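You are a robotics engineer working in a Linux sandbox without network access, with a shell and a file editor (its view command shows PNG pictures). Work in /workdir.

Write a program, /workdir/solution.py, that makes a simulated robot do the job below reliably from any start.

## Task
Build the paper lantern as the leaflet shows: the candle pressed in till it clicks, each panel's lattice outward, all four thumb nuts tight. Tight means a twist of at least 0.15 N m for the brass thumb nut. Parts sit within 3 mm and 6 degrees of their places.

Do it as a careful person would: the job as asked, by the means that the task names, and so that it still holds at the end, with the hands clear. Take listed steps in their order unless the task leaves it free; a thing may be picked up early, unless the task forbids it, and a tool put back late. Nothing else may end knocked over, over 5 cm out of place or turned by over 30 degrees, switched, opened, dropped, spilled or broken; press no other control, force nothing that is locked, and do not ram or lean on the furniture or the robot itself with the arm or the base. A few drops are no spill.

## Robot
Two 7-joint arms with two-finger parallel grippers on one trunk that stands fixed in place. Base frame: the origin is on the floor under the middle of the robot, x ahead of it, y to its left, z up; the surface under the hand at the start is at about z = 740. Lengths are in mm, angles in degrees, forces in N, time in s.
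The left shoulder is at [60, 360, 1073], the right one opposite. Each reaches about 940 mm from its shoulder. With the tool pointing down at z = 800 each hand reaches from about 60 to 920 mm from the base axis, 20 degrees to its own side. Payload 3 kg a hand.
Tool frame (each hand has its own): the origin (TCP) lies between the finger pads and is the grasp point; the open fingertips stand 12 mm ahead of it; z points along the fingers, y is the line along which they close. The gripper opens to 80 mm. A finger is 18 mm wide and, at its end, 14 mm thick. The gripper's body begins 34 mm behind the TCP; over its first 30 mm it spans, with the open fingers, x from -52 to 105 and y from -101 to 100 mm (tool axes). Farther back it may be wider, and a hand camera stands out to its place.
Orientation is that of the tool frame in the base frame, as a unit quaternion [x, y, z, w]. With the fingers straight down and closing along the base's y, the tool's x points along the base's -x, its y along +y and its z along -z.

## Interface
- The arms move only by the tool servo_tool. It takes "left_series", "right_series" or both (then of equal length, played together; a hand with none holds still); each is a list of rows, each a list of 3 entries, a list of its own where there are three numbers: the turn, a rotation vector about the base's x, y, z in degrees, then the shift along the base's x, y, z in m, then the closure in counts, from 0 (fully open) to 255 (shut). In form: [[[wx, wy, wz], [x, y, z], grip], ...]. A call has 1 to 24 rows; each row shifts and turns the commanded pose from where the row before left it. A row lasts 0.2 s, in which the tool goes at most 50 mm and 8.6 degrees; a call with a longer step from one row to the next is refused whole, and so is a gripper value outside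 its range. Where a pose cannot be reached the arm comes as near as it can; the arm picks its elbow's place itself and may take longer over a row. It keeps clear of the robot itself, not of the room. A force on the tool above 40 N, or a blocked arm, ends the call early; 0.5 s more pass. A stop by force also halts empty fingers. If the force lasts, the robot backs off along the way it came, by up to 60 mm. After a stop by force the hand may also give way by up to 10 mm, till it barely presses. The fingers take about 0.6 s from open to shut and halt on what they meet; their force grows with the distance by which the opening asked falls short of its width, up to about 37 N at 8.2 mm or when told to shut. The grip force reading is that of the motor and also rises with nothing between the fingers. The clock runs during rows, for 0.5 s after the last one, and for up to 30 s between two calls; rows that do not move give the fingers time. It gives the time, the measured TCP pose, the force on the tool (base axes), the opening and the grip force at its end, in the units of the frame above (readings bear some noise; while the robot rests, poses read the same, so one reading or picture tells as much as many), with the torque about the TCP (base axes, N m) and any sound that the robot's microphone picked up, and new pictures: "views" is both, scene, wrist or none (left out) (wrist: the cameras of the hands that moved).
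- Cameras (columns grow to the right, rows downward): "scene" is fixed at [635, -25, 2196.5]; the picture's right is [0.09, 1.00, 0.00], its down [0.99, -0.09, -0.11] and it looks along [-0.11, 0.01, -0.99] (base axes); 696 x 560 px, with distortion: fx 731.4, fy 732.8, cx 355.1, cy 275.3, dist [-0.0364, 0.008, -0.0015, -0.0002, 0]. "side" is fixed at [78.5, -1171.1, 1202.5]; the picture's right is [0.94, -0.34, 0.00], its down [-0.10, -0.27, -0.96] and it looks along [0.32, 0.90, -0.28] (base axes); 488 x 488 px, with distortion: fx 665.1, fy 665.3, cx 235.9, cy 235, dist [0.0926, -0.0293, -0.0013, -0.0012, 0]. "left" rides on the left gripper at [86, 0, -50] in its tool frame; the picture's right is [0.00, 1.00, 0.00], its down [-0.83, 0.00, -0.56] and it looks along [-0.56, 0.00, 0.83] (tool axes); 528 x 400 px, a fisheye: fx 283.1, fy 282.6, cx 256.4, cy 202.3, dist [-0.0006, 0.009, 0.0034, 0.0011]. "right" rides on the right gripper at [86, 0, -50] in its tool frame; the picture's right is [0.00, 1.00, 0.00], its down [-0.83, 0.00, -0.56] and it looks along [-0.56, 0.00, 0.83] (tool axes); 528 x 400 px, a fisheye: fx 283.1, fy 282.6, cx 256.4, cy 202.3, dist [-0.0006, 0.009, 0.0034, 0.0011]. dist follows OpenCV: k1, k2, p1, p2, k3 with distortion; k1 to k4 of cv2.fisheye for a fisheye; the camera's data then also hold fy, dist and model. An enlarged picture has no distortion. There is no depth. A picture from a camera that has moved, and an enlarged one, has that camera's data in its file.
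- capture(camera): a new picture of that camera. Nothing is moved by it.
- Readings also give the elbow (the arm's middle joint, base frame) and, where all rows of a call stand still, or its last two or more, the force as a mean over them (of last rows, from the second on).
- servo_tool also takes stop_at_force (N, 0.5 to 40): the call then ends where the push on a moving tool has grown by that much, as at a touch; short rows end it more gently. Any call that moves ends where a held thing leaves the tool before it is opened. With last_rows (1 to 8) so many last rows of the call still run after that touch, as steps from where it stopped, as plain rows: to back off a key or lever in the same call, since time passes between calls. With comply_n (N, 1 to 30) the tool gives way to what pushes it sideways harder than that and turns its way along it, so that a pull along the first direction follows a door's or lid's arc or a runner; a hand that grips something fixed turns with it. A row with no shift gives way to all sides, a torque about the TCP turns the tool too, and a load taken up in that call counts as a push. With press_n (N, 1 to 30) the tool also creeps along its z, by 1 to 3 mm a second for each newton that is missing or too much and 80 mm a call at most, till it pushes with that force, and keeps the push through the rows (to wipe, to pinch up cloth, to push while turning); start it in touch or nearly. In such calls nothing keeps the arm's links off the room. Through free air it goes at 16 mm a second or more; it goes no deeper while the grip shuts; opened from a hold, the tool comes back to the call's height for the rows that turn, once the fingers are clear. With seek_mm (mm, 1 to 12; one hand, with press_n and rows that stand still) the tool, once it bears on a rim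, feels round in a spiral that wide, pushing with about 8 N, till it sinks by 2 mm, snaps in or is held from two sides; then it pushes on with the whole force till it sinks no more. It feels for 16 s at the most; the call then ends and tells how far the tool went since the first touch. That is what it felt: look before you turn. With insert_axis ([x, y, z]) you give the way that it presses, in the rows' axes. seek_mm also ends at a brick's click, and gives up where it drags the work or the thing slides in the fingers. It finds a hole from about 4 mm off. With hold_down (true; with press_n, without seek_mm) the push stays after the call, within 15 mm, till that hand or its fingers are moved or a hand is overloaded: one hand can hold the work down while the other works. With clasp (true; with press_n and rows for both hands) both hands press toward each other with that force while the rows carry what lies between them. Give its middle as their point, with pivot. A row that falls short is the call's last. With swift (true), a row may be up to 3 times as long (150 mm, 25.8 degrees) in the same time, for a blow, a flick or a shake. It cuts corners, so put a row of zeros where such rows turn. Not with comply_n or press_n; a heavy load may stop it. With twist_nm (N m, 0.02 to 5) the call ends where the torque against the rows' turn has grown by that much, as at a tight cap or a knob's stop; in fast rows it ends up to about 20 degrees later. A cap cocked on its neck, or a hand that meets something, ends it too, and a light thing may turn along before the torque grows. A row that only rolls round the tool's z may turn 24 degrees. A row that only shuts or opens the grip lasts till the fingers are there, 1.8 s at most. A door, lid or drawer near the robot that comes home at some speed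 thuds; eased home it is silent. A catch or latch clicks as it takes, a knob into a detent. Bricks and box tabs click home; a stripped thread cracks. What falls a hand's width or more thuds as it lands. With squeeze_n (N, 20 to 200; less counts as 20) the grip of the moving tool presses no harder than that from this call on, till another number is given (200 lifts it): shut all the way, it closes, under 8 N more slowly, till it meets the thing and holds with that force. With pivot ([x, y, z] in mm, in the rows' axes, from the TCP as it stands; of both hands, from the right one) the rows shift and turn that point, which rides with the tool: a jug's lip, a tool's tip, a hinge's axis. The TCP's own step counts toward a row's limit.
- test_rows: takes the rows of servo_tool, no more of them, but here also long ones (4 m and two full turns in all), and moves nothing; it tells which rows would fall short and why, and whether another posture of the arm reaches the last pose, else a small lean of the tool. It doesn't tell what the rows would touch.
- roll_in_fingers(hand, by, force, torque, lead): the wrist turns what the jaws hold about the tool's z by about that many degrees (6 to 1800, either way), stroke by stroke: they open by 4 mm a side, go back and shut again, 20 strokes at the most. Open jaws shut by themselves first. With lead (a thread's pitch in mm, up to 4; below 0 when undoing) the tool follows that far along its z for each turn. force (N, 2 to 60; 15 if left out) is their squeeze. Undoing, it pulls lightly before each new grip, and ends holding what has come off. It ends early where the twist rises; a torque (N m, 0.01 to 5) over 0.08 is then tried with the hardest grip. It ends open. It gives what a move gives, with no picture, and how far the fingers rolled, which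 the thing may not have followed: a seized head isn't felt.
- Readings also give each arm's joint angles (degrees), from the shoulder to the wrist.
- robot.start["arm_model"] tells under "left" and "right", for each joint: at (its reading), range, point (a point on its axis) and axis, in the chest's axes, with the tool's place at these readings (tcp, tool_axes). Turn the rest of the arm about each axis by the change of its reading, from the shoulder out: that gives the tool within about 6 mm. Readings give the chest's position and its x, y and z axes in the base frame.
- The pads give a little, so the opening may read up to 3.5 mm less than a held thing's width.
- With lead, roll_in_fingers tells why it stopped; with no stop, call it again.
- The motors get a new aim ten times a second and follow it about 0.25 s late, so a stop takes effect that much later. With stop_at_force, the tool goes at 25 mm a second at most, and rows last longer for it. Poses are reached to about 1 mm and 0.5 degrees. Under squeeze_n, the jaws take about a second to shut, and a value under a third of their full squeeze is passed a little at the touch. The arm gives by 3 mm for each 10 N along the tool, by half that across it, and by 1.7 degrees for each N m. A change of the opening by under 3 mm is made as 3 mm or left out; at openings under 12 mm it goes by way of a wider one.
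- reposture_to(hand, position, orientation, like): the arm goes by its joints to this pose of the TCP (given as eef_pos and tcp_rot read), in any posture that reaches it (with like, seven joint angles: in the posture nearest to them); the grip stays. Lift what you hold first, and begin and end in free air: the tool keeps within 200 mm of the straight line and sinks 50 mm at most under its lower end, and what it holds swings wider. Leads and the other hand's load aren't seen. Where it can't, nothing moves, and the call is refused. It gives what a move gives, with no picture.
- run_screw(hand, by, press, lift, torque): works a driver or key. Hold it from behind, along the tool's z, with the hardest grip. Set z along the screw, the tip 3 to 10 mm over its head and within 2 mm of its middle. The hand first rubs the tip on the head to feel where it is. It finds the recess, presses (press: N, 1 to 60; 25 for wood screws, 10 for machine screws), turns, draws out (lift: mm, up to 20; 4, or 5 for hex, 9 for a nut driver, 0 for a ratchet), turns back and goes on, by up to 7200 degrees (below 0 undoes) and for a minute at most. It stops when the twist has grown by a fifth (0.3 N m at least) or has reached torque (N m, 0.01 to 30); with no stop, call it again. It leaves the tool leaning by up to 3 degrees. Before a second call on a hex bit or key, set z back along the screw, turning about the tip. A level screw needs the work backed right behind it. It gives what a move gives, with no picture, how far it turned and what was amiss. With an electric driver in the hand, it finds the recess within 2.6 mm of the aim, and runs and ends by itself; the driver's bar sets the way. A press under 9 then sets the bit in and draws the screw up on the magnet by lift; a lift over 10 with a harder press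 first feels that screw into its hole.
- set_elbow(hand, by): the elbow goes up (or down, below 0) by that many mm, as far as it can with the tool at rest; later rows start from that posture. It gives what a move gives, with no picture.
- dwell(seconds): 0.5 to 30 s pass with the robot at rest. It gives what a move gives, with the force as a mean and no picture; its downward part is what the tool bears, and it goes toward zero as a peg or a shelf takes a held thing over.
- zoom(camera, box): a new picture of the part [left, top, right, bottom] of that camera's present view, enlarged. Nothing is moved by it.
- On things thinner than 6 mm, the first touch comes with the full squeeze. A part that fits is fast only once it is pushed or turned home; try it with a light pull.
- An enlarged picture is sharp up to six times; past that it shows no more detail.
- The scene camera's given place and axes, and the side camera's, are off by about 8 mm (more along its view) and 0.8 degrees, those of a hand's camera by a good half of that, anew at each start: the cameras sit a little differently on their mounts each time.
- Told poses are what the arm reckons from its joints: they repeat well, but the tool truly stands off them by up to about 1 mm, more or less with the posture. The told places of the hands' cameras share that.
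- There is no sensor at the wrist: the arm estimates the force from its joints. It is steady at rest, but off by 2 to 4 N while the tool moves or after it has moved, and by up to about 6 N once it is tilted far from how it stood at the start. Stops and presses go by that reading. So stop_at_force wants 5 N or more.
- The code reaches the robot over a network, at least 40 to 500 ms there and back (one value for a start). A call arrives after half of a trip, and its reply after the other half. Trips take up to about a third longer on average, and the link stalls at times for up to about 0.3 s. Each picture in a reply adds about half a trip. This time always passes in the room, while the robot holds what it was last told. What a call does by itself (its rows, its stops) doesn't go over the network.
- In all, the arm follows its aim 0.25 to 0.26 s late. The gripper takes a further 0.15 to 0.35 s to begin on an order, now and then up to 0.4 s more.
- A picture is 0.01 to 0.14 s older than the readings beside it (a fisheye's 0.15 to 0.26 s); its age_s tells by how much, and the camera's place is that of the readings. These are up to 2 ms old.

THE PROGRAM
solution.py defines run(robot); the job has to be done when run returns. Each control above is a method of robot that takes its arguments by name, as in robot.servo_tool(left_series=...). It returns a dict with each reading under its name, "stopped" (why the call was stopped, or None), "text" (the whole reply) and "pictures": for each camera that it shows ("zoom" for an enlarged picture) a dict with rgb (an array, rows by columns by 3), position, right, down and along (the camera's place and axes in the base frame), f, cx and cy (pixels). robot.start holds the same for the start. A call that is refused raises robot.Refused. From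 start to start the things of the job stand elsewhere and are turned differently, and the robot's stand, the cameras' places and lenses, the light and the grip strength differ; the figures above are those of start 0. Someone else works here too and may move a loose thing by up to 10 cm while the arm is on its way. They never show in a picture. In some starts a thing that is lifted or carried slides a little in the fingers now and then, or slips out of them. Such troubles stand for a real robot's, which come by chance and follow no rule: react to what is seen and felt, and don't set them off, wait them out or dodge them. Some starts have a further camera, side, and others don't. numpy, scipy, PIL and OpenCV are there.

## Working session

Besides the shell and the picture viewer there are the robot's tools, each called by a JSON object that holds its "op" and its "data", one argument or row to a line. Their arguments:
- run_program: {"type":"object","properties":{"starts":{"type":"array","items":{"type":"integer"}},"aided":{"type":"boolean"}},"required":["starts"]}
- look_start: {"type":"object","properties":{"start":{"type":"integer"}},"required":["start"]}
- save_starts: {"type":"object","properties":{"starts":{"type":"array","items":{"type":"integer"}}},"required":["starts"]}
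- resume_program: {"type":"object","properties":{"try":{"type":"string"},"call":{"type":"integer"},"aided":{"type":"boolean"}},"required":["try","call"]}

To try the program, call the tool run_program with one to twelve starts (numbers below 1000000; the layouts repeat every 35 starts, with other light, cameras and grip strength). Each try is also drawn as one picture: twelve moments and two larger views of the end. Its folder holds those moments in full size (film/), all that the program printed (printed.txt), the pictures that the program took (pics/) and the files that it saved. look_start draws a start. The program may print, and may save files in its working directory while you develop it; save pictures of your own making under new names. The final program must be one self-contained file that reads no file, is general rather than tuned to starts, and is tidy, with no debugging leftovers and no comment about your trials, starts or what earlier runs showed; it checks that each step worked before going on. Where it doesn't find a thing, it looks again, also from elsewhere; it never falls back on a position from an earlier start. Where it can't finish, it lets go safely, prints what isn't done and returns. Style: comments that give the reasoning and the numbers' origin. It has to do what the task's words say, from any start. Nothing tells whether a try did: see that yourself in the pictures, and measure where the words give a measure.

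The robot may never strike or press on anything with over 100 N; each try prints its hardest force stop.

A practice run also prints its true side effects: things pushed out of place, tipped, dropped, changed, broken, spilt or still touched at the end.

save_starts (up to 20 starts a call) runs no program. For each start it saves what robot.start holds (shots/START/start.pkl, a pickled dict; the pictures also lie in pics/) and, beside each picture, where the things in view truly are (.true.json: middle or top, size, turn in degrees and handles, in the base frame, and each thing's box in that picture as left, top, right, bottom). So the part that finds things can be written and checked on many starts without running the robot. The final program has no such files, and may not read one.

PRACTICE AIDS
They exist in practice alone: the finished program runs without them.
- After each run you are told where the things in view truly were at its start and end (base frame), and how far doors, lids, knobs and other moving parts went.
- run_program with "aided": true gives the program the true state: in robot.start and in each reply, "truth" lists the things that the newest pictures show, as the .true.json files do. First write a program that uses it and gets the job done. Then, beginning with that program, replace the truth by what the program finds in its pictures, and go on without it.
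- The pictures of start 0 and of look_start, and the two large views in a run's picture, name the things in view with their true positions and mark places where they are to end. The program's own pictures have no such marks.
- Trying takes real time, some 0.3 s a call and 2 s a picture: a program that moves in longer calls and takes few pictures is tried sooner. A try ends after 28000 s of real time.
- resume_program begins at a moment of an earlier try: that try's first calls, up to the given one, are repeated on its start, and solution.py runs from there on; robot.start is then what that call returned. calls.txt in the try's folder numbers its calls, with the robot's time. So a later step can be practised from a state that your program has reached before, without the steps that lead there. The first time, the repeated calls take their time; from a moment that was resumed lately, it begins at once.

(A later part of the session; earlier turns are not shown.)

```bash
cd /workdir; sed -n 1,300p src/g_job.py
```

```text
# ---------------------------------------------------------------------------------------------
# Taking a part and setting it down
# ---------------------------------------------------------------------------------------------

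# Over its grip, where the hand stops to measure a part. A large one is checked again from close by.
HOVER = {"base": 150, "candle": 70, "post": 60, "panel": 60, "frame": 120, "nut": 70}
# How a part may lie in the fingers other than planned, along and about the tool's axes.
IN_HAND = {"base": (1.5, 0.5, 1, 1, 1, 3), "candle": (2, 0.4, 2, 0.5, 3, 0.5), "post": (2, 0.4, 1.5, 0.3, 2, 0.3),
           "panel": (0.7, 0.7, 0.3, 0.4, 0.5, 0.1), "frame": (1, 1, 1, 1, 1, 1), "nut": (1.5, 0.5, 1.5, 0, 0, 0)}
# With no more than this left to go, a part is in and may be let go.
NEARLY_HOME = {"candle": 3, "post": 7, "panel": 20, "frame": 5, "nut": 7}
ON_THREAD = 6.4   # a nut that has caught its thread has 5.5 mm to go, one on the stud's tip 7.5
# Where a part is tried when it doesn't go in at the measured place.
NUDGES = [(0, 0), (0, 0), (1, 0), (-1, 0), (0, 1), (0, -1)]


class NoWay(Setback):
    """No grip takes a part from where it is to where it belongs."""


class Lost(Setback):
    """A part has left the fingers."""


class Regrip(Setback):
    """A part lies in the fingers so that it had better be put back and taken anew."""


class GiveUp(Exception):
    """The job cannot be finished."""


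class Fitter(Bench):
    def __init__(self, robot):
        super().__init__(robot)
        self.work_spot, self.way_made = None, False
        self.grip = self.origin = self.goal = None   # of the part that was taken last
        self.tried = []

    def plan(self, things, choices, seats):
        """The best arm, thing, grip and seat. seats: gives the seats for an arm and a thing."""
        plans = []
        for thing in things:
            obstacles = self.obstacles(thing)
            for arm in self.arms:
                if np.linalg.norm(thing.pose[:2, 3] - arm.shoulder[:2]) < 950:
                    plans += [(*plan, arm, thing)
                              for plan in plans_for(arm, thing, choices, seats(arm, thing), obstacles, self.tried)]
        for _, grip, seat, arm, thing in sorted(plans, key=lambda plan: plan[0])[:12]:
            start, end, kind = thing.pose @ grip.place, seat.pose @ grip.place, thing.kind
            lifted, lined_up = raised(start, self.lift(thing)), raised(end, seat.heights(kind)[0])
            coming = route(arm, arm.aim, arm.pulled_in(raised(start, HOVER[kind])), grip.opening, self.obstacles())
            going = route(arm, lifted, lined_up, grip.width, self.obstacles(thing), thing, grip.place)
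            if coming and going and self.use(arm).would_follow(coming, [start], going, [raised(end, -4)]):
                return arm, thing, grip, seat
        raise NoWay(f"no grip takes the {things[0].kind} to its place")

    def lift(self, thing):
        """How far a part has to rise to be free of what it stands in."""
        return LINE_UP[thing.kind][0] if thing.sits_in(self.base) else 25

    def inspect(self, arm, thing):
        """Measures a part from where the hand is; tells whether it is there."""
        view = arm.zoom(thing.corners(), 14)
        if not self.measure([view], thing):
            return False
        if thing.kind == "post" and thing.holder:
            turn = groove_turn([view], thing, self.things)
            if turn is None:
                turn = self.look_over(arm, thing, groove_turn, [(turn, 1000, 86) for turn in (0, -90, 80)])
            thing.turn_round(turn)
        return True

    def look_over(self, arm, thing, judge, lookouts):
        """Looks at a part from one place after another till the views tell which way round it is."""
        views = []
        for lookout in lookouts:
            self.go(arm, arm.lookout(thing.middle(), *lookout))
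            views = views * (thing.kind == "post") + [arm.zoom(thing.corners(), 14)]   # a post shows two faces at a time
            if not self.measure(views[-1:], thing):
                self.find_again(arm, thing)
                views = []
            turn = judge(views, thing, self.things)
            if turn is not None:
                return turn
        raise Setback(f"the views don't tell which way round the {thing.kind} is")

    def approach(self, things, choices, seats):
        """Brings a hand over one of the things, till the picture from there agrees with the plan."""
        measured = None
        for _ in range(6):
            arm, thing, grip, seat = self.plan(things, choices, seats)
            kind, planned = thing.kind, thing.pose
            arm.open_to(grip.opening)
            hover = arm.pulled_in(raised(planned @ grip.place, HOVER[kind]))
            if np.linalg.norm(hover[:3, 3] - arm.aim[:3, 3]) > 10 or np.abs(turn_between(hover, arm.aim)).max() > 8:
                self.go(arm, hover)
            elif measured is thing:
                return arm, thing, grip, seat
            if not self.inspect(arm, thing):
                self.find_again(arm, thing)
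                if kind == "candle":   # its wick has to be looked for anew
                    raise Setback("the candle has been moved")
                continue
            measured = thing
            if distance(planned, thing.pose) < 2 and np.abs(turn_between(planned, thing.pose)).max() < 5:
                return arm, thing, grip, seat
        raise Setback(f"the {kind} doesn't stay where it is seen")

    def grasp(self, arm, thing, grip):
        """Shuts the fingers on a part; gives the way out. One in a slot is approached and drawn
        along its own lean, or it would drag its stand."""
        kind, target = thing.kind, thing.pose @ grip.place
        axis = thing.pose[:3, 2] if thing.holder else np.array([0.0, 0.0, 1.0])
        arm.steer_to(pose(*22 * axis) @ target, tolerance=0.7)
        if HOVER[kind] > 100 and not self.measure([arm.zoom(thing.corners())], thing, 3, 0.3):
            raise Setback(f"the {kind} is no longer where it was measured")
        if arm.move(pose(*target[:3, 3] - arm.hand.pose[:3, 3]) @ arm.aim, 5, stop_at_force=8):
            raise Setback(f"the fingers met something on their way to the {kind}")
        arm.open_to(0, squeeze_n=25 if kind == "candle" else 200)   # wax is spared the full grip
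        if abs(arm.opening - grip.width) > 3.5:
            arm.open_to(grip.opening)
            raise Setback(f"the fingers closed to {arm.opening} mm, not on the {kind}")
        return axis

    def take(self, things, choices, seats):
        """Picks one of the things up; gives the arm, the thing and its seat."""
        arm, thing, grip, seat = self.approach(things, choices, seats)
        target, height = thing.pose @ grip.place, self.lift(thing)
        self.tried.append((arm, thing, grip))
        axis = self.grasp(arm, thing, grip)
        self.grip, self.goal, self.origin = grip, seat, Seat(thing.home if thing.holder else thing.place, thing.holder)
        thing.aloft = False
        # The pads centre the part between them and square it; along them it stays as it stood.
        offset = apply(inverse(target), arm.hand.pose[:3, 3]) * [1, 0, 1]
        thing.holder, thing.place = arm.hand, pose(*-offset) @ inverse(grip.place)
        gripped_at = arm.aim
        arm.travel(line(gripped_at, pose(*height * axis) @ gripped_at, 8))
        middle = thing.middle()
        if thing.kind != "panel" and not (self.gauge_load(arm, thing) and middle[2] - thing.middle()[2] < 5):
            self.check_hold(arm)
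            arm.move(gripped_at, 5, stop_at_force=6)
            self.release(arm, thing, self.origin)
            raise Setback(f"the {thing.kind} did not lie in the fingers as it should")
        return arm, thing, seat

    def aimed(self, seat):
        """The seat, shifted and turned with the posts around it, which have play in their sockets."""
        tops = np.array([apply(post.place, (0, 0, POST_LENGTH))[:2] for post in self.posts_at(seat)])
        if not len(tops):
            return seat.pose
        places = PITCH * np.sign(tops)
        a, b = places - places.mean(0), tops - tops.mean(0)
        turn = np.degrees(np.arctan2((a[:, 0] * b[:, 1] - a[:, 1] * b[:, 0]).sum(), (a * b).sum()))
        return self.base.pose @ pose(*(tops - places).mean(0)) @ turned(seat.place, turn)

    def posts_at(self, seat):
        return [post for post in self.of_kind("post")
                if post.holder is seat.holder is self.base and distance(post.pose, seat.pose) < 95]

    def look_across(self, arm, nut, sight):
        """One view hardly tells how far off a stud is, and the nut has to meet it within 1.5 mm.
        This is a second, from a quarter turn round; the nut has moved since, so it is masked."""
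        start = arm.aim
        aside = min((turned(start, turn) for turn in (90, -90)), key=lambda T: abs(arm.wrist_turn(T) + 45))
        arm.travel(line(start, aside))
        view = arm.zoom(sight)
        view.screens.append(Thing("hand", nut.pose, solids=[drum(HAND, 18, (-1, 4)), drum(HAND, 27, (3, 18.5))]))
        arm.travel(line(aside, start))
        return view

    def find_stud(self, views, post, frame):
        """A stud has 1 mm of play in the frame's hole. Puts the post's model right under it."""
        hole = min((frame.pose @ pose(PITCH * i, PITCH * j) for i, j in CORNERS), key=lambda T: distance(T, post.pose))
        stud = Thing("stud", pose(*hole[:2, 3], post.pose[2, 3], yaw_of(post.pose)))
        share = fit(views, [(stud, (0.7, 0.7, 0, 0, 0, 0))], self.others(post), 2)[0]
        post.pose = stud.pose
        return share > SEEN

    def line_up(self, arm, thing, seat):
        """Measures the held part and its seat in the same picture, so that the camera's errors
        cancel; tells for each of the two whether it is seen."""
        kind, holder, posts = thing.kind, seat.holder, self.posts_at(seat)
        # A panel shows badly here, and so does what the camera sees level, in shade against the
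        # room: these have been gauged before.
        gauged = kind == "panel" or (arm.aim @ MOUNT)[2, 2] > -0.35
        if kind == "panel" and posts:
            sight = np.concatenate([apply(post.pose, [(14 * i, 14 * j, z) for i, j in CORNERS for z in (100, STUD_TOP)])
                                    for post in posts])
        else:
            sight = np.r_[thing.corners(), apply(seat.pose, [(28 * i, 28 * j, 0) for i, j in CORNERS])]
        views = [self.look_across(arm, thing, sight)] if kind == "nut" else []
        views.append(arm.zoom(sight))
        if kind == "post" and not gauged:
            self.gauge(views, arm, thing)
        loose = posts + [frame for frame in self.of_kind("frame") if frame.holder is holder and frame is not thing]
        before = [(part, part.place) for part in (thing, holder, *loose)]
        for part in (holder, *loose):
            part.settle()
        unknowns = [(holder, (2, 2, 2 if len(views) > 1 else 0.4, 0, 0, 1))] + [(part, PLAY[part.kind]) for part in loose]
        if not gauged:
            unknowns.append((thing, IN_HAND[kind], arm.hand.pose))
        parts = [thing, *self.group(holder)]
        shares = dict(zip(parts, fit(views, unknowns, self.things, 4, parts)))
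        held = shares[thing] > SEEN or (gauged and kind != "panel")
        there = max(shares[part] for part in posts or [holder]) > SEEN
        if kind == "nut":
            there = shares[loose[-1]] > 0.45 and self.find_stud(views, *loose)
        holder.settle()
        for part, place in before:
            if not (held if part is thing else there):
                part.place = place
        return held, there

    def gauge(self, views, arm, thing):
        """Fits a part to how it lies in the fingers, where it may have turned or slid down; gives
        the share of its edges that the views show, or 0 if that is too little."""
        start, best = thing.pose, (0.0, thing.pose)
        wide = np.maximum(IN_HAND[thing.kind], (4, 0, 4, 0, 4 * (thing.kind != "nut"), 0))
        tries = [(0, IN_HAND[thing.kind], 3), (0, wide, 12)]
        for slide, freedom, span in tries + [(slide, wide, 5) for slide in (7, 14, 21) if thing.kind in SLIDERS]:
            thing.pose = raised(start, -slide)
            share = fit(views, [(thing, freedom, arm.hand.pose)], self.things, span)[0]
            if share > max(SEEN, best[0] + 0.04):
                best = share, thing.pose
            if best[0] > (0.96 if thing.kind in SLIDERS else 0.85):
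                break
        thing.pose = best[1]
        return best[0]

    def gauge_load(self, arm, thing):
        """Takes the pictures for that. A panel is tried both ways round as well."""
        views = [arm.zoom(np.r_[thing.corners(), thing.corners() - (0, 0, 18 * (thing.kind in SLIDERS))])]
        if thing.kind != "panel":
            return self.gauge(views, arm, thing)
        end = 54 * np.sign(apply(inverse(thing.pose), views[0].camera[:3, 3])[0])   # its lower edge is seen end on
        views.append(arm.zoom(apply(thing.pose, [(end, -6, -18), (end, 6, -18), (end, 0, 60), (1.1 * end, 0, 0)])))
        share, place = self.gauge(views, arm, thing), thing.place
        if share < 0.92:
            thing.place = place @ pose(yaw=180)
            if self.gauge(views, arm, thing) > share + 0.12:
                self.origin.turn_round(180)
                raise Regrip("the panel's lattice is on its other face")
            thing.place = place
        return share

    def show_to_camera(self, arm, thing, seat):
        """Gauges a part against the bare table, where it shows well."""
        over, obstacles = raised(seat.pose @ inverse(thing.place), 190), self.obstacles(thing)
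        if thing.kind == "panel":
            seen = apply(thing.place, [(x, y, z) for x in (-60, 60) for y in (-12, 12) for z in (0, 40, 80)])
            seen = seen[seen[:, 0] > seen[:, 0].mean()]   # the camera's end of it
        else:
            over = tool(*over[:2, 3], CLEAR_HEIGHT + 60, tool_yaw(over), -20)
            seen = apply(inverse(arm.hand.pose), thing.corners())

        def merit(T):
            clear = arm.reaches(T) and min(room(arm, T, arm.opening, obstacles),
                                           load_room(thing, T @ thing.place, obstacles)) > 15
            return self.backdrop(T, seen, self.table, self.others(thing)) + 2 * clear - (distance(T, over) + distance(T, arm.aim)) / 4000

        self.go(arm, max((pose(x, y) @ over for x in range(-180, 181, 60) for y in range(-180, 181, 60)), key=merit))
        if not self.gauge_load(arm, thing):
            raise Setback(f"the {thing.kind} is not seen in the fingers")

    def lower(self, arm, thing, seat, nudge, again):
        """One go at setting the held part into its seat; tells whether it is in."""
        kind, heights = thing.kind, seat.heights(thing.kind)
        if kind == "panel" or (again and (seat.pose @ inverse(thing.place) @ MOUNT)[2, 2] > -0.35):
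            self.show_to_camera(arm, thing, seat)
        target = seat.pose @ inverse(thing.place)
        self.go(arm, raised(target, heights[0]))
        for height in heights:
            if height != heights[0] and arm.sink_to(raised(target, height), 6) > 3:
                break
            if seat.holder is not None:
                held, there = self.line_up(arm, thing, seat)
                if not (held and there):
                    arm.travel(line(arm.aim, raised(arm.aim, heights[0] - height), 8))
                    if not there:
                        self.find_again(arm, seat.holder)
                    elif kind != "panel" and not self.gauge_load(arm, thing):
                        raise Setback(f"the {kind} is not seen in the fingers")
                    return False
            target = self.aimed(seat) @ pose(*nudge) @ inverse(thing.place)
            arm.steer_to(raised(target, height), thing.place[:3, 3], 0.35 if seat.holder and height == heights[-1] else 1.2)
        else:
            if self.push_home(arm, thing, seat, target) and arm.reply["stopped"] and self.holds(arm):
                return True
        self.check_hold(arm)
        arm.travel(line(arm.aim, raised(arm.aim, target[2, 3] + heights[0] - arm.hand.pose[2, 3]), 8))
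        return False

    def push_home(self, arm, thing, seat, target):
        """Lowers a part that has been lined up till it bears; tells whether it is in its seat then."""
        kind = thing.kind

        def left(force=6):
            return arm.sink_to(raised(target, -5), force) - 5
```

```bash
cd /workdir; sed -n 300,520p src/g_job.py
```

```text
        gap = left()
        if not seat.in_lantern:
            return gap < 6
        if kind == "candle" and gap > NEARLY_HOME[kind] and not arm.clicked:
            left(16)   # if it has only slid in the fingers, this clicks it in
        elif kind == "nut" and ON_THREAD < gap < 10:
            gap = self.feel_for_stud(arm, left)
        elif kind != "nut" and 4 < gap < LINE_UP[kind][-1] - 9:   # it has entered, but rubs
            gap = left(10)
        return arm.clicked if kind == "candle" and gap > NEARLY_HOME[kind] else gap < NEARLY_HOME[kind]

    def feel_for_stud(self, arm, left):
        """The nut may stand on the stud's tip, beside its hole. It is tried all round in steps so
        small that they do no harm if it has caught the thread after all."""
        start = arm.aim
        for step in ((1.5, 0), (-1.5, 0), (0, 1.5), (0, -1.5), (0, 0)):
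            arm.travel([raised(arm.aim, 2.5), raised(start @ pose(*step), 2.5)])
            gap = left()
            if gap < ON_THREAD:
                break
        return gap

    def holds(self, arm):
        """A post that has slid may hang by its stud."""
        least = 2.5 if self.load(arm).kind == "post" else self.grip.width - 3.5
        return arm.opening > least and "left the tool" not in (arm.reply["stopped"] or "")

    def check_hold(self, arm):
        thing = self.load(arm)
        if thing is not None and not self.holds(arm):
            raise Lost(f"the {thing.kind} has slipped from the fingers")

    def put(self, arm, thing, seat):
        """Sets the held part into its seat, or else back where it came from."""
        for goal in (seat, self.origin):
            for count, nudge in enumerate(NUDGES):
                try:
                    done = self.lower(arm, thing, goal, nudge, count > 0)
                except Lost:
                    raise
                except Setback as setback:
                    self.check_hold(arm)
                    print("Setback:", setback)
                    self.rise_clear(arm)
                    if isinstance(setback, Regrip) and goal is not self.origin:
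                        break
                    continue
                if done and goal is seat:
                    return
                if done:
                    self.release(arm, thing, goal)
                    raise Setback(f"the {thing.kind} doesn't go into its place")
        raise GiveUp(f"the {thing.kind} goes neither into its place nor back")

    def release(self, arm, thing, seat):
        thing.sit(seat)
        arm.open_to(self.grip.opening)
        self.rise(arm, HOVER[thing.kind])

    def rise_clear(self, arm):
        """Straight up, till the hand and what it holds are over everything."""
        load = self.load(arm)
        lowest = arm.aim[2, 3] - 35 if load is None else load.corners()[:, 2].min()
        if lowest < CLEAR_HEIGHT - 5:
            self.rise(arm, CLEAR_HEIGHT - lowest)

    def rise(self, arm, height):
        arm.travel([arm.pulled_in(T) for T in line(arm.aim, raised(arm.aim, height), 15)])

    def carry(self, things, choices, seats):
        arm, thing, seat = self.take(things, choices, seats)
        self.put(arm, thing, seat)
        self.release(arm, thing, seat)
        return arm, thing, seat

    # ---- Making room

    def clearance(self, without):
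        """From each cell to the table's edge or to the nearest clutter, low thing and tall thing."""
        gaps = {True: [], False: []}
        for thing in self.others(without):
            gaps[bool(thing.corners()[:, 2].max() > TABLE + 50)].append(self.gap_to(thing))
        far = [np.full(GRID.shape[:2], 999.0)]
        return (ndimage.distance_transform_edt(self.table) * CELL,
                np.min(gaps[False] + far, 0), np.min(gaps[True] + far, 0))

    def free_spots(self, arm, thing):
        """Places on the table in easy reach and clear of the work spot, with their costs, from near to far."""
        edge, low, tall = self.clearance(thing)
        size = np.linalg.norm(np.ptp(thing.corners()[:, :2], axis=0)) / 2
        reach = np.linalg.norm(GRID - arm.shoulder[:2], axis=-1)
        fine = ((np.minimum(edge, low) > max(70, size + 15)) & (tall > 110) & (reach > 380) & (reach < 640)
                & ~cells_near(self.work_spot[:2, 3], 240))
        costs = np.where(fine, np.linalg.norm(GRID - thing.pose[:2, 3], axis=-1) / 300 + 60 / (1 + low), np.inf)
        while costs.min() < np.inf:
            cell = np.unravel_index(costs.argmin(), costs.shape)
            yield pose(*GRID[cell], TABLE), costs[cell]
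            costs[cells_near(GRID[cell], 70)] = np.inf

    def free_seats(self, arm, thing):
        """Places from which the part can be taken for fitting; a fallen one is to lie there as it does now."""
        obstacles, seats = self.obstacles(thing), []
        rest = max(RESTING[thing.kind] + [pose(pitch=90, roll=roll) for roll in (90, 180, 270)], key=lambda T: T[2, :3] @ thing.pose[2, :3])
        model = Thing(thing.kind, rest)
        model.settle()
        rest = pose(*-model.middle()[:2], -TABLE) @ model.place
        for spot, cost in self.free_spots(arm, thing):
            if tilt_of(rest) == 0:
                places = [spot @ pose(yaw=yaw_of(thing.pose) + arm.heading(spot) - arm.heading(thing.pose)) @ rest]
            else:
                places = [spot @ pose(yaw=arm.heading(spot) + turn) @ rest for turn in (-90, 0, 90, 180)]
            seats += [Seat(place, cost=cost) for place in places if (thing.kind == "nut" and tilt_of(rest) > 0)
                      or any(column_room(arm, place @ grip.place, grip.opening, obstacles) > 5 for grip in GRIPS[thing.kind])]
            if len(seats) >= 6:
                break
        return seats

    def tilted_seats(self, arm, thing):
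        return [TiltedSeat(spot @ tool(0, 0, 0, arm.heading(spot) + turn, lean), cost=cost)
                for spot, cost in islice(self.free_spots(arm, thing), 5) for turn in range(0, 360, 45) for lean in TIPPING]

    @contextmanager
    def at_full_stretch(self):
        """What is out of easy reach is fetched with the arm all but straight."""
        for arm in self.arms:
            arm.longest = FULL_STRETCH
        try:
            yield
        finally:
            for arm in self.arms:
                arm.longest = EASY_STRETCH

    def move_aside(self, things):
        """Takes one of these parts, which all lie alike, to a better place."""
        thing = things[0]
        fallen = thing.kind == "nut" and tilt_of(thing.pose) > 45
        choices = grips_as_it_lies(thing, both_ways(15, 30)) if fallen else ANY_GRIPS[thing.kind]
        try:
            self.carry(things, choices, self.free_seats)
        except NoWay:
            with self.at_full_stretch():
                self.carry(things, choices, self.free_seats)

    def tip_up(self, nut):
        """Turns a fallen nut by most of a quarter turn toward upright, and lets it drop the rest."""
        try:
            self.carry([nut], grips_as_it_lies(nut, TIPPING), self.tilted_seats)
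            self.miss(nut)
        except NoWay:
            self.move_aside([nut])

    def access(self, thing):
        """The most room that any grip on the candle or a nut will have when its turn comes."""
        staying = ("post stand", "panel stand") + (("post", "panel", "frame") if thing.kind == "candle" else ())
        obstacles = self.surfaces([other for other in self.things if other.kind in staying])
        arm = self.nearest_arm(thing.pose)
        with self.at_full_stretch():
            return max(column_room(arm, thing.pose @ grip.place, grip.opening, obstacles) for grip in ANY_GRIPS[thing.kind])

    def make_way(self):
        """Where the post stand keeps the hands off a small part, it is slid aside by one of its
        posts: just once, and by less than the 50 mm that it may end out of place."""
        stand, = self.of_kind("post stand")
        cramped = [thing for thing in self.of_kind("candle") + self.of_kind("nut")
                   if distance(thing.pose, stand.pose) < 220 and self.access(thing) < 2]
        start, neighbours, best = stand.pose, self.obstacles(stand), (2, None)
        for shift in [start[:3, :2] @ step for step in ((40, 0), (-40, 0), (0, 40), (0, -40))] if cramped else []:
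            stand.pose = pose(*shift) @ start
            merit = min([load_room(stand, stand.pose, neighbours)] + [self.access(thing) for thing in cramped])
            best = max(best, (merit, shift), key=lambda entry: entry[0])
        stand.pose, shift = start, best[1]
        if shift is not None:
            def seats(arm, post):
                return [Seat(pose(*shift) @ post.pose)]

            _, post, *_ = self.approach(self.group(stand)[1:], GRIPS["post"], seats)
            # Pushed with a pad's face, the post cannot tip in the fingers.
            facing = [grip for grip in GRIPS["post"] if abs((post.pose @ grip.place)[:3, 1] @ shift) > 30]
            arm, post, grip, _ = self.approach([post], facing, seats)
            self.grasp(arm, post, grip)
            arm.move(pose(*shift) @ arm.aim, 4, stop_at_force=12)
            stand.pose = pose(*shift) @ stand.pose
            arm.open_to(grip.opening)
            self.way_made = True
            self.rise(arm, HOVER["post"])
            if not self.inspect(arm, post):
                self.find_again(arm, stand)
        self.way_made = True

    def choose_work_spot(self, stuck):
        """Where both arms reach all corners of the lantern with upright tools and the hands have
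        room beside the stands, near the base and with few small parts in the way. stuck: those
        that can't be moved yet."""
        gaps = [ndimage.distance_transform_edt(self.table) * CELL - 115, GRID[..., 0] - 420]
        gaps += [650 - np.linalg.norm(GRID - arm.shoulder[:2], axis=-1) for arm in self.arms]
        gaps += [self.gap_to(thing) - 170 for thing in self.things if thing.kind in ("post stand", "panel stand", "frame")]
        for nut in self.of_kind("nut"):   # to fetch a far one, the forearm has to lie low
            arm = self.nearest_arm(nut.pose)
            if distance(nut.pose, pose(*arm.shoulder)) > 840:
                gaps.append(np.abs((GRID - arm.shoulder[:2]) @ (arm.outward(nut.pose)[::-1] * [1, -1])) - 200)
        merit = np.minimum(np.min(gaps, 0), 10) - np.linalg.norm(GRID - self.base.pose[:2, 3], axis=-1) / 50
        for thing in self.of_kind("nut") + self.of_kind("candle"):
            gap = self.gap_to(thing)
            merit -= (gap < 120) * (1000 if thing in stuck else 8) + (gap < 170) * 8
        spot = pose(*GRID[np.unravel_index(merit.argmax(), merit.shape)], TABLE)
        # The last joint lacks a sixth of a full turn. With the base square to the arm that brings
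        # the panels, that gap falls between two sides of the lantern.
        heading = self.nearest_arm(self.of_kind("panel stand")[0].pose).heading(spot)
        yaw = yaw_of(self.base.pose)
        return spot @ pose(yaw=yaw + (heading - yaw + 45) % 90 - 45)
```

```bash
cd /workdir; cat src/h_lantern.py; cat devlayer.py sv.py
```

```text
# ---------------------------------------------------------------------------------------------
# The leaflet's steps
# ---------------------------------------------------------------------------------------------

CANDLE_SEAT = 32.5   # the cup's floor, over the table
FRAME_SEAT = BASE_TOP + POST_LENGTH
NUT_SEAT = FRAME_SEAT + FRAME_THICKNESS
TIGHT = 0.25         # N m; the task asks for 0.15, and the pads slip from about 0.3 on


class Detour(Exception):
    """A part has been moved or turned to where it can be taken; the step begins anew."""


class Lantern(Fitter):
    def __init__(self, robot):
        super().__init__(robot)
        self.fitted = []
        self.panels_sorted = False

    def loose(self, kind):
        return [thing for thing in self.of_kind(kind) if thing not in self.fitted]

    def vacant(self, kind, places, holder):
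        """Seats at those of these places in the holder that no other such part takes up."""
        seats = [Seat(place, holder) for place in places]
        return lambda arm, thing: [seat for seat in seats if all(
            distance(seat.pose, other.pose) > 30 for other in self.of_kind(kind) if other.holder is holder and other is not thing)]

    def fit_part(self, kind, places):
        """Takes a loose part to a vacant place; gives the arm, which still holds it, the part and its seat."""
        try:
            arm, thing, seat = self.take(self.loose(kind), GRIPS[kind], self.vacant(kind, places, self.base))
        except NoWay:
            self.rearrange(self.loose(kind))
            raise Detour from None
        self.put(arm, thing, seat)
        return arm, thing, seat

    def rearrange(self, things):
        """Brings one of these parts a step nearer to where and how it can be taken for fitting."""
        kind = things[0].kind
        upright = [thing for thing in things if tilt_of(thing.pose) < 45]
        if kind == "nut" and not upright:
            self.tip_up(things[0])
        elif kind in ANY_GRIPS:
            self.move_aside(upright or things[:1])
        else:
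            raise NoWay(f"no grip takes the {kind} to its place")

    def finish(self, arm, thing, seat):
        """Lets go. A picture, from here or else from another side, then has to show the part in its
        seat, well within the task's 3 mm and 6 degrees. A nut goes where its stud leans."""
        self.release(arm, thing, seat)
        for turn in (None, -60, 40):
            if turn is not None:
                self.go(arm, arm.lookout(thing.middle(), turn, 1020, 120))
            if (self.inspect(arm, thing) and distance(thing.pose, seat.pose) < (5 if thing.kind == "nut" else 2.5)
                    and np.linalg.norm(turn_between(thing.pose, seat.pose)) < 5):
                self.fitted.append(thing)
                return
        self.miss(thing)
        raise Setback(f"the {thing.kind} is not seen in its place")

    def clear_work_spot(self, kinds, radius):
        """Moves such parts away that lie this near to it; gives one that can't be moved, if any."""
        for thing in self.things:
            if thing.kind in kinds and distance(thing.pose, self.work_spot) < radius + 20 * (thing.kind == "candle"):
                try:
                    self.move_aside([thing])
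                except NoWay:
                    return thing
        return None

    def place_base(self):
        """The base is carried to where there is room to build on it."""
        stuck = []
        while not stuck or stuck[-1] is not None:
            self.work_spot = self.choose_work_spot(stuck)
            stuck.append(self.clear_work_spot(("nut", "candle"), 125))
            if stuck[-1] in stuck[:-1]:
                raise Setback("there is no room for the lantern")
        arm, *_ = self.carry([self.base], GRIPS["base"], lambda arm, thing: [Seat(self.work_spot)])
        if not self.inspect(arm, self.base):
            self.find_again(arm, self.base)
        for arm in sorted(self.arms, key=lambda other: other is not arm):
            self.calibrate(self.use(arm))
        self.fitted.append(self.base)
        self.clear_work_spot(("nut",), 175)   # beside the finished lantern the hand would have no room

    def fit_candle(self):
        candle, = self.of_kind("candle")
        if tilt_of(candle.pose) > 45:
            arm = self.use(self.nearest_arm(candle.pose))
            # From right over its middle both ends are in sight; far away, the camera gets there
            # with the hand turned round.
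            turns = (0, -90, 80) if distance(candle.pose, pose(*arm.shoulder)) < 700 else (-180, -140, -195)
            turn = self.look_over(arm, candle, wick_turn, [(turn, 985, 0) for turn in turns])
            candle.pose = candle.pose @ pose(z=CANDLE_LENGTH / 2, roll=turn) @ pose(z=-CANDLE_LENGTH / 2)
        if candle.holder is None:
            arm, _, seat = self.fit_part("candle", [pose(z=CANDLE_SEAT, yaw=yaw) for yaw in ALL_ROUND])
            self.release(arm, candle, seat)
        self.press_candle(self.use(self.nearest_arm(candle.pose)), candle)

    def press_candle(self, arm, candle):
        """With the fingertips, which stay apart for the wick, harder each time till it clicks."""
        arm.open_to(10)
        self.go(arm, arm.lookout(candle.middle(), 0, TABLE + CANDLE_SEAT + CANDLE_LENGTH + 50))
        if not self.inspect(arm, candle):
            self.miss(candle)
            raise Setback("the candle is not seen in its cup")
        if not any(other.clicked for other in self.arms):
            top = apply(candle.pose, (0, 0, CANDLE_LENGTH))
            touch = tool(*top[:2], top[2] + 12, tool_yaw(arm.aim))
            arm.steer_to(raised(touch, 10), tolerance=1)
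            for force in (12, 20, 28, 34):
                if not arm.clicked:
                    arm.sink_to(raised(touch, -16), force)
            self.rise(arm, 50)
            if not arm.clicked:
                raise Setback("the candle did not click")
        self.fitted.append(candle)

    def fit_post(self):
        places = [pose(PITCH * i, PITCH * j, BASE_TOP, np.degrees(np.arctan2(-j, -i)) - 45) for i, j in CORNERS]
        self.finish(*self.fit_part("post", places))

    def sort_out_panels(self):
        """Sees which face of each panel bears the lattice, from before the stand."""
        panels = self.of_kind("panel")
        arm = self.use(self.nearest_arm(panels[0].holder.pose))
        self.go(arm, arm.lookout(panels[0].holder.middle(), 0, 1050, 240))
        view = arm.zoom(np.concatenate([panel.corners() for panel in panels]))
        seen = self.measure([view], panels[0].holder)
        # A view is judged with the poses that were measured in it.
        turns = [lattice_turn([view], panel, self.things) if seen else None for panel in panels]
        for panel, turn in zip(panels, turns):
            if turn is None:
                turn = self.look_over(arm, panel, lattice_turn, [(turn, 1020, 200) for turn in (-50, 50, -100)])
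            panel.turn_round(turn)
        self.panels_sorted = True

    def fit_panel(self):
        if not self.panels_sorted:
            self.sort_out_panels()
        self.finish(*self.fit_part("panel", [pose(yaw=90 * k) @ pose(0, -PITCH, BASE_TOP) for k in range(4)]))

    def fit_frame(self):
        self.finish(*self.fit_part("frame", [pose(z=FRAME_SEAT, yaw=90 * k) for k in range(4)]))

    def fit_nut(self):
        """A nut that has caught its thread is never lifted again: it would pull the post out."""
        if not self.loose("nut"):
            self.add(Thing("nut", pose(z=TABLE)))
        nut = next((nut for nut in self.loose("nut") if nut.holder is self.base), None)
        if nut is None:
            places = [pose(PITCH * i, PITCH * j, NUT_SEAT, yaw) for i, j in CORNERS for yaw in (0, 120, 240)]
            arm, nut, seat = self.fit_part("nut", places)
            nut.sit(seat)
        else:
            arm, seat = self.use(self.nearest_arm(nut.pose)), Seat(nut.home, self.base)
            over = tool(*nut.pose[:2, 3], TABLE + NUT_SEAT + 40, arm.heading(nut.pose))
            arm.open_to(40)
            self.go(arm, over)
            arm.sink_to(raised(over, -20), 6)
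        self.tighten(arm, nut)
        self.finish(arm, nut, seat)

    def tighten(self, arm, nut):
        """The nut stands some seven turns over the frame. Rolling doesn't feel a nut that is tight
        already, so the twist is measured whenever it may be."""
        for turns in range(2, 16, 2):
            stopped = arm.roll(720, TIGHT)
            if "nothing" in stopped:
                self.miss(nut)
                raise Lost("the nut has left its stud")
            self.centre_on(arm, nut, max(7 - turns, 0))
            if (stopped or turns >= 8) and self.twist(arm) > (0.1 if "torque" in stopped and turns > 4 else 0.15):
                return
        raise Setback("the nut doesn't get tight")

    def centre_on(self, arm, nut, height):
        """The hand drifts as it rolls. This brings it back over the nut, which should be about that
        high over the frame, and down to where the nut will end."""
        start = nut.place = raised(pose(*nut.place[:2, 3], NUT_SEAT), height)
        if fit([arm.zoom(nut.corners())], [(nut, (2, 2, 2, 0, 0, 0))], self.things, 5)[0] < SEEN:
            nut.place = start
        target = tool(*nut.pose[:2, 3], TABLE + NUT_SEAT + 16, tool_yaw(arm.aim))
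        arm.steer_to(target, tolerance=0.6)

    def twist(self, arm):
        """Turns the nut on in small steps with the hardest grip; gives the twist that it bears.
        The pads creep, so it is read right after each step; the first only takes up the play."""
        at_rest, readings = arm.mean_torque(), []
        arm.open_to(0, squeeze_n=200)
        for _ in range(9):
            arm.follow([turned(arm.aim, -4)])
            readings.append(arm.torque[2])
        arm.open_to(self.grip.opening)
        return np.mean(readings[1:]) - at_rest

    def build(self):
        self.attempt(self.survey, lambda: self.surveyed, 3)
        self.attempt(self.make_way, lambda: self.way_made, 4)
        for kind, count, step in (("base", 1, self.place_base), ("candle", 1, self.fit_candle),
                                  ("post", 4, self.fit_post), ("panel", 4, self.fit_panel),
                                  ("frame", 1, self.fit_frame), ("nut", 4, self.fit_nut)):
            self.attempt(step, lambda: self.count(kind) == count, 4 * count + 6)

    def count(self, kind):
        return sum(thing.kind == kind for thing in self.fitted)

    def attempt(self, step, done, tries):
        for _ in range(tries):
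            try:
                self.free_hands()
                step()
            except Detour:
                pass
            except (Setback, self.robot.Refused) as setback:
                print("Setback:", setback)
            if done():
                return
        raise GiveUp("a step failed again and again")

    def free_hands(self):
        """After a setback: finds what has been dropped, puts back what is held, and rises clear."""
        for arm in self.arms:
            thing = self.load(arm)
            if thing is not None and not self.holds(arm):
                self.miss(thing)
                arm.open_to(self.grip.opening)
            elif thing is not None:
                self.rise_clear(arm)
                self.put(arm, thing, self.origin)
                self.release(arm, thing, self.origin)
            elif arm.closure == 255:
                arm.open_to(min(arm.opening + 14, 80))
            self.rise_clear(arm)
            if arm.wound_up():
                self.park(arm)
        for thing in self.missing():
            if not self.look_for(thing, [seat for seat in (self.goal, self.origin) if seat.holder]):
                raise GiveUp(f"the {thing.kind} that has fallen is not to be seen")

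    def let_go(self, arm):
        """What is still held is lowered onto a free patch of the table and left there."""
        thing = self.load(arm)
        if thing is not None and self.holds(arm):
            self.rise_clear(arm)
            edge, low, tall = self.clearance(thing)
            reach = np.linalg.norm(GRID - arm.shoulder[:2], axis=-1)
            merit = np.min([edge, low, tall - 40, reach - 300, 750 - reach], 0)
            self.go(arm, pose(*GRID[np.unravel_index(merit.argmax(), merit.shape)] - thing.middle()[:2]) @ arm.aim)
            arm.sink_to(raised(arm.aim, TABLE - 5 - thing.corners()[:, 2].min()), 6)
            arm.open_to(self.grip.opening)
        if thing is not None:
            thing.hand_to(None)

    def leave(self):
        for arm in self.arms:
            try:
                self.let_go(arm)
                self.rise_clear(arm)
                self.park(arm)
            except (Setback, self.robot.Refused) as setback:
                print("Setback:", setback)

    def report(self):
        missing = [f"{count - self.count(kind)} of {count} {name}" for kind, count, name in
                   (("candle", 1, "candle"), ("post", 4, "posts"), ("panel", 4, "panels"), ("frame", 1, "top frame"),
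                    ("nut", 4, "thumb nuts")) if self.count(kind) < count]
        print("Not done, left to fit: " + ", ".join(missing) if missing else "The lantern is built.")


def run(robot):
    lantern = Lantern(robot)
    try:
        lantern.build()
    except (GiveUp, Setback, robot.Refused) as reason:
        print("Giving up:", reason)
    lantern.leave()
    lantern.report()
import time,traceback,functools,pickle,warnings
warnings.simplefilter('ignore')
np.set_printoptions(precision=2,suppress=True,linewidth=250)
LOG=open('log.txt','w',buffering=1); ST=dict(calls=0,t=0,depth=0,n=0,job=None)
def log(*a): print(f"{ST['calls']:4d} {ST['t']:6.0f}"+'  '*ST['depth'],*a,file=LOG)
def pp(T):
    e=Rotation.from_matrix(T[:3,:3]).as_euler('ZYX',degrees=True)
    return '(%.1f %.1f %.1f|%.1f %.1f %.1f)'%(*T[:3,3],*e)
def sh(x):
    if isinstance(x,Seat): return 'seat'+pp(x.pose)
    if isinstance(x,Thing): return x.kind+pp(x.pose)
    if isinstance(x,Arm): return x.name
    if isinstance(x,Grip): return f'grip{pp(x.place)}c{x.cost:.1f}'
    if isinstance(x,np.ndarray): return pp(x) if x.shape==(4,4) else (str(x) if x.size<17 else '')
    if isinstance(x,tuple): return ' '.join(sh(y) for y in x)
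    if isinstance(x,(float,np.floating)): return f'{x:.2f}'
    if isinstance(x,(int,str,bool,np.bool_,np.integer)) or x is None: return str(x)
    return ''
def draw(view,things):
    im=np.clip(view.rgb,0,255).astype(np.uint8)[:,:,::-1].copy()
    for t in things:
        if not len(t.edge_points): continue
        T=t.pose; P=apply(T,t.edge_points); G=t.edge_tangents@T[:3,:3].T
        e=find_edges(view,P,G,things,0.8)
        if e is None: continue
        for (u,v),w in zip(view.project(P[e[0]]),e[4]): cv2.circle(im,(int(round(u)),int(round(v))),0 if view.lens.focal[0]<500 else 1,(255,255,0) if w>0 else (255,0,255),-1)
    return im
def traced(f,name,enter=False):
    @functools.wraps(f)
    def g(*a,**k):
        if enter: log('>',name,*[sh(x) for x in a]); ST['depth']+=1
        try: r=f(*a,**k)
        except Setback as e:
            if not getattr(e,'told',0): log('!!',name,e); e.told=1
            raise
        finally:
            if enter: ST['depth']-=1
        if not enter or r is not None: log(name,*[sh(x) for x in a if not enter],'=>',sh(r))
        return r
    return g
for c,names in ((Bench,'survey view_fingertips calibrate find_again find_anywhere look_for identify'),(Fitter,'make_way grasp put lower release move_aside tip_up look_over'),(Lantern,'place_base fit_candle press_candle fit_post fit_panel fit_frame fit_nut tighten finish')):
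    for n in names.split():
        if hasattr(c,n): setattr(c,n,traced(getattr(c,n),n,True))
for c,names in ((Fitter,'plan line_up gauge_load choose_work_spot feel_for_stud'),(Arm,'sink_to unwind'),(Lantern,'twist')):
    for n in names.split(): setattr(c,n,traced(getattr(c,n),n))
for n in 'groove_turn wick_turn lattice_turn hunt'.split(): globals()[n]=traced(globals()[n],n)
_search=search
def search(views,group,others,where):
    for r in _search(views,group,others,where): log('search',sh(group[0]),f'{r:.2f}'); yield r
_fit=fit
def fit(views,unknowns,things,span,parts=None):
    before=[u[0].pose for u in unknowns]; r=_fit(views,unknowns,things,span,parts)
    P=parts or [u[0] for u in unknowns]; tag=''
    if r[0]<.7 and r.max()<.9 or r[0]<.55 and P[0].kind!='panel' or ST.get('all'):
        tag=f"f{ST['calls']}_{ST['n']}"; ST['n']+=1; cv2.imwrite(tag+'.jpg',draw(views[-1],list({id(t):t for t in [*P,*things]}.values())))
    log('fit',len(views),' '.join(f'{p.kind}:{s:.2f}' for p,s in zip(P,r) if s>0 or p is P[0]),'|',' '.join(u[0].kind+pp(inverse(b)@u[0].pose) for u,b in list(zip(unknowns,before))[:4]),tag)
    return r
_steer=Arm.steer_to
def steer_to(s,target,point=(0,0,0),tolerance=0.35):
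    c=ST['calls']; _steer(s,target,point,tolerance); log('steer',ST['calls']-c,'miss',apply(target,point)-apply(s.hand.pose,point),'lag',s.aim[:3,3]-s.hand.pose[:3,3],'q7',s.reply[s.name+'_joint angles'][6],round(s.wrist_turn(s.aim)),'stretch',round(s.stretch(s.aim)))
Arm.steer_to=steer_to
class Spy:
    def __init__(s,r): s._r=r; s.start=r.start; s.Refused=r.Refused
    def __getattr__(s,n):
        f=getattr(s._r,n)
        def g(**k):
            r=f(**k); ST['calls']+=1; ST['t']=r.get('time_s',ST['t'])
            if n=='test_rows':
                if any('fall short' in key for key in r): log('test_rows',r['text'][:300].replace('\n',' '))
            elif n=='roll_in_fingers': h=k['hand']; log('roll',r['stopped'],r.get('fingers rolled'),r.get('strokes'),r[h+'_eef_pos'],'F',r[h+'_ft_force'],'T',r[h+'_ft_torque'],r.get('heard'))
            elif (r.get('stopped') and 'stop_at_force' not in k) or r.get('heard'): log('STOP',r.get('stopped'),'heard',r.get('heard'))
            elif r.get('stopped'): h='left' if 'left_series' in k else 'right'; log('touch',r['stopped'][:18],'' if 'changed by as much' in r['stopped'] else r['stopped'],'F',r[h+'_ft_force'],'T',r[h+'_ft_torque'],'o',r[h+'_opening'])
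            if 0: h='left' if 'left_series' in k else 'right'; log('shut',r[h+'_opening'],r[h+'_finger_force'])
            return r
        return g
_init=Lantern.__init__
def init(s,r): _init(s,r); ST['job']=s
Lantern.__init__=init
_run=run
def run(robot):
    t=time.time()
    try: _run(Spy(robot))
    except Exception: log(traceback.format_exc()); print(traceback.format_exc()[-600:])
    for th in ST['job'].things: log('end',sh(th))
    for a in ST['job'].arms: log('mount',pp(inverse(MOUNT)@a.mount.pose))
    print(f"real {time.time()-t:.0f}s cpu {time.process_time():.0f}s sim {ST['t']:.0f}s calls {ST['calls']}")

_lf=Bench.look_for
def lf(s,thing,seats):
    dump(s,f"state{ST['calls']}.pkl"); return _lf(s,thing,seats)
Bench.look_for=lf
def dump(s,f):
    D=dict(things=[(t.kind,t.place,t.home,s.things.index(t.holder) if t.holder in s.things else (None if t.holder is None else [a.name for a in s.arms if a.hand is t.holder][0]),t in s.fitted) for t in s.things],
      arms=[(a.mount.pose,a.balance,a.aim,a.closure,vars(a.lens)) for a in s.arms],clutter=s.clutter.astype(np.float32),table=s.table,field=s.field,work=s.work_spot,sorted=s.panels_sorted,
      grip=s.grip and (s.grip.place,s.grip.width),origin=s.origin and (s.origin.place,s.things.index(s.origin.holder) if s.origin.holder else None))
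    pickle.dump(D,open(f,'wb'))
_attempt=Lantern.attempt
def attempt(s,step,done,tries):
    def st():
        if s.surveyed: dump(s,f"step{ST['calls']}.pkl"); log('joints',*[np.round(a.joints).astype(int) for a in s.arms])
        step()
    return _attempt(s,st,done,tries)
Lantern.attempt=attempt
_open=Arm.open_to
def open_to(s,w,**k):
    _open(s,w,**k)
    if w==0: log('shut',s.opening,s.reply[s.name+'_finger_force'])
Arm.open_to=open_to
# offline survey replay helper
from tw import *
import tw,sys,os,re,time
np.set_printoptions(precision=2,suppress=True,linewidth=220)
def pp(T): return '(%.1f %.1f %.1f|%.2f %.2f %.2f)'%(*T[:3,3],*Rotation.from_matrix(T[:3,:3]).as_euler('xyz',degrees=True))
def replay(run,cls=None):
    i=int(run.split('start')[1]); fs=[f for f in sorted(glob.glob(f'runs/{run}/pics/*.png'),key=lambda f:int(f.split('/')[-1].split('_')[0])) if '/000_' not in f][:18]
    if run.startswith('027'): fs[4],fs[5]=fs[5],fs[4]; fs[10],fs[11]=fs[11],fs[10]
    class R: start=pickle.load(open(f'shots/{i%35}/start.pkl','rb'))
    b=(cls or Bench)(R); b.out=[]; b.go=lambda *a:None; b.find_again=lambda a,t: b.out.append('AGAIN '+t.kind)
    def nowhere(t): raise Setback('no '+t.kind)
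    b.find_anywhere=nowhere
    if int(run[:3])<30: b.look_around=lambda: [b.arms[k//2].look() for k in range(4)]
    for a in b.arms:
        a.look=lambda a=a: a.view(loadpic(fs.pop(0))); a.zoom=lambda *x,a=a: a.view(loadpic(fs.pop(0))); a.open_to=lambda w,a=a: setattr(a,'opening',w+.1)
    return b
def load_state(f,cls=None,robot=None):
    D=pickle.load(open(f,'rb'))
    class R: start=pickle.load(open('shots/0/start.pkl','rb'))
    b=(cls or Lantern)(robot or R); T=[]
    for k,p,h,ho,fi in D['things']:
        t=Thing(k,p); t.home=h; T.append(t)
    for t,(k,p,h,ho,fi) in zip(T,D['things']):
        t.holder=None if ho is None else (T[ho] if isinstance(ho,int) else [a.hand for a in b.arms if a.name==ho][0])
        if fi: b.fitted.append(t)
    b.things=T; b.base=b.of_kind('base')[0]
    for a,(m,bal,aim,cl,lens) in zip(b.arms,D['arms']):
        a.mount.pose=m; a.balance=bal; a.aim=aim; a.hand.pose=aim; a.closure=cl; a.opening=80*(1-cl/255); a.lens=Lens.__new__(Lens); vars(a.lens).update(lens)
    b.clutter,b.table,b.field,b.work_spot,b.panels_sorted=D['clutter'].astype(float),D['table'],D['field'],D['work'],D['sorted']; b.calibrated=b.surveyed=True
    return b
```

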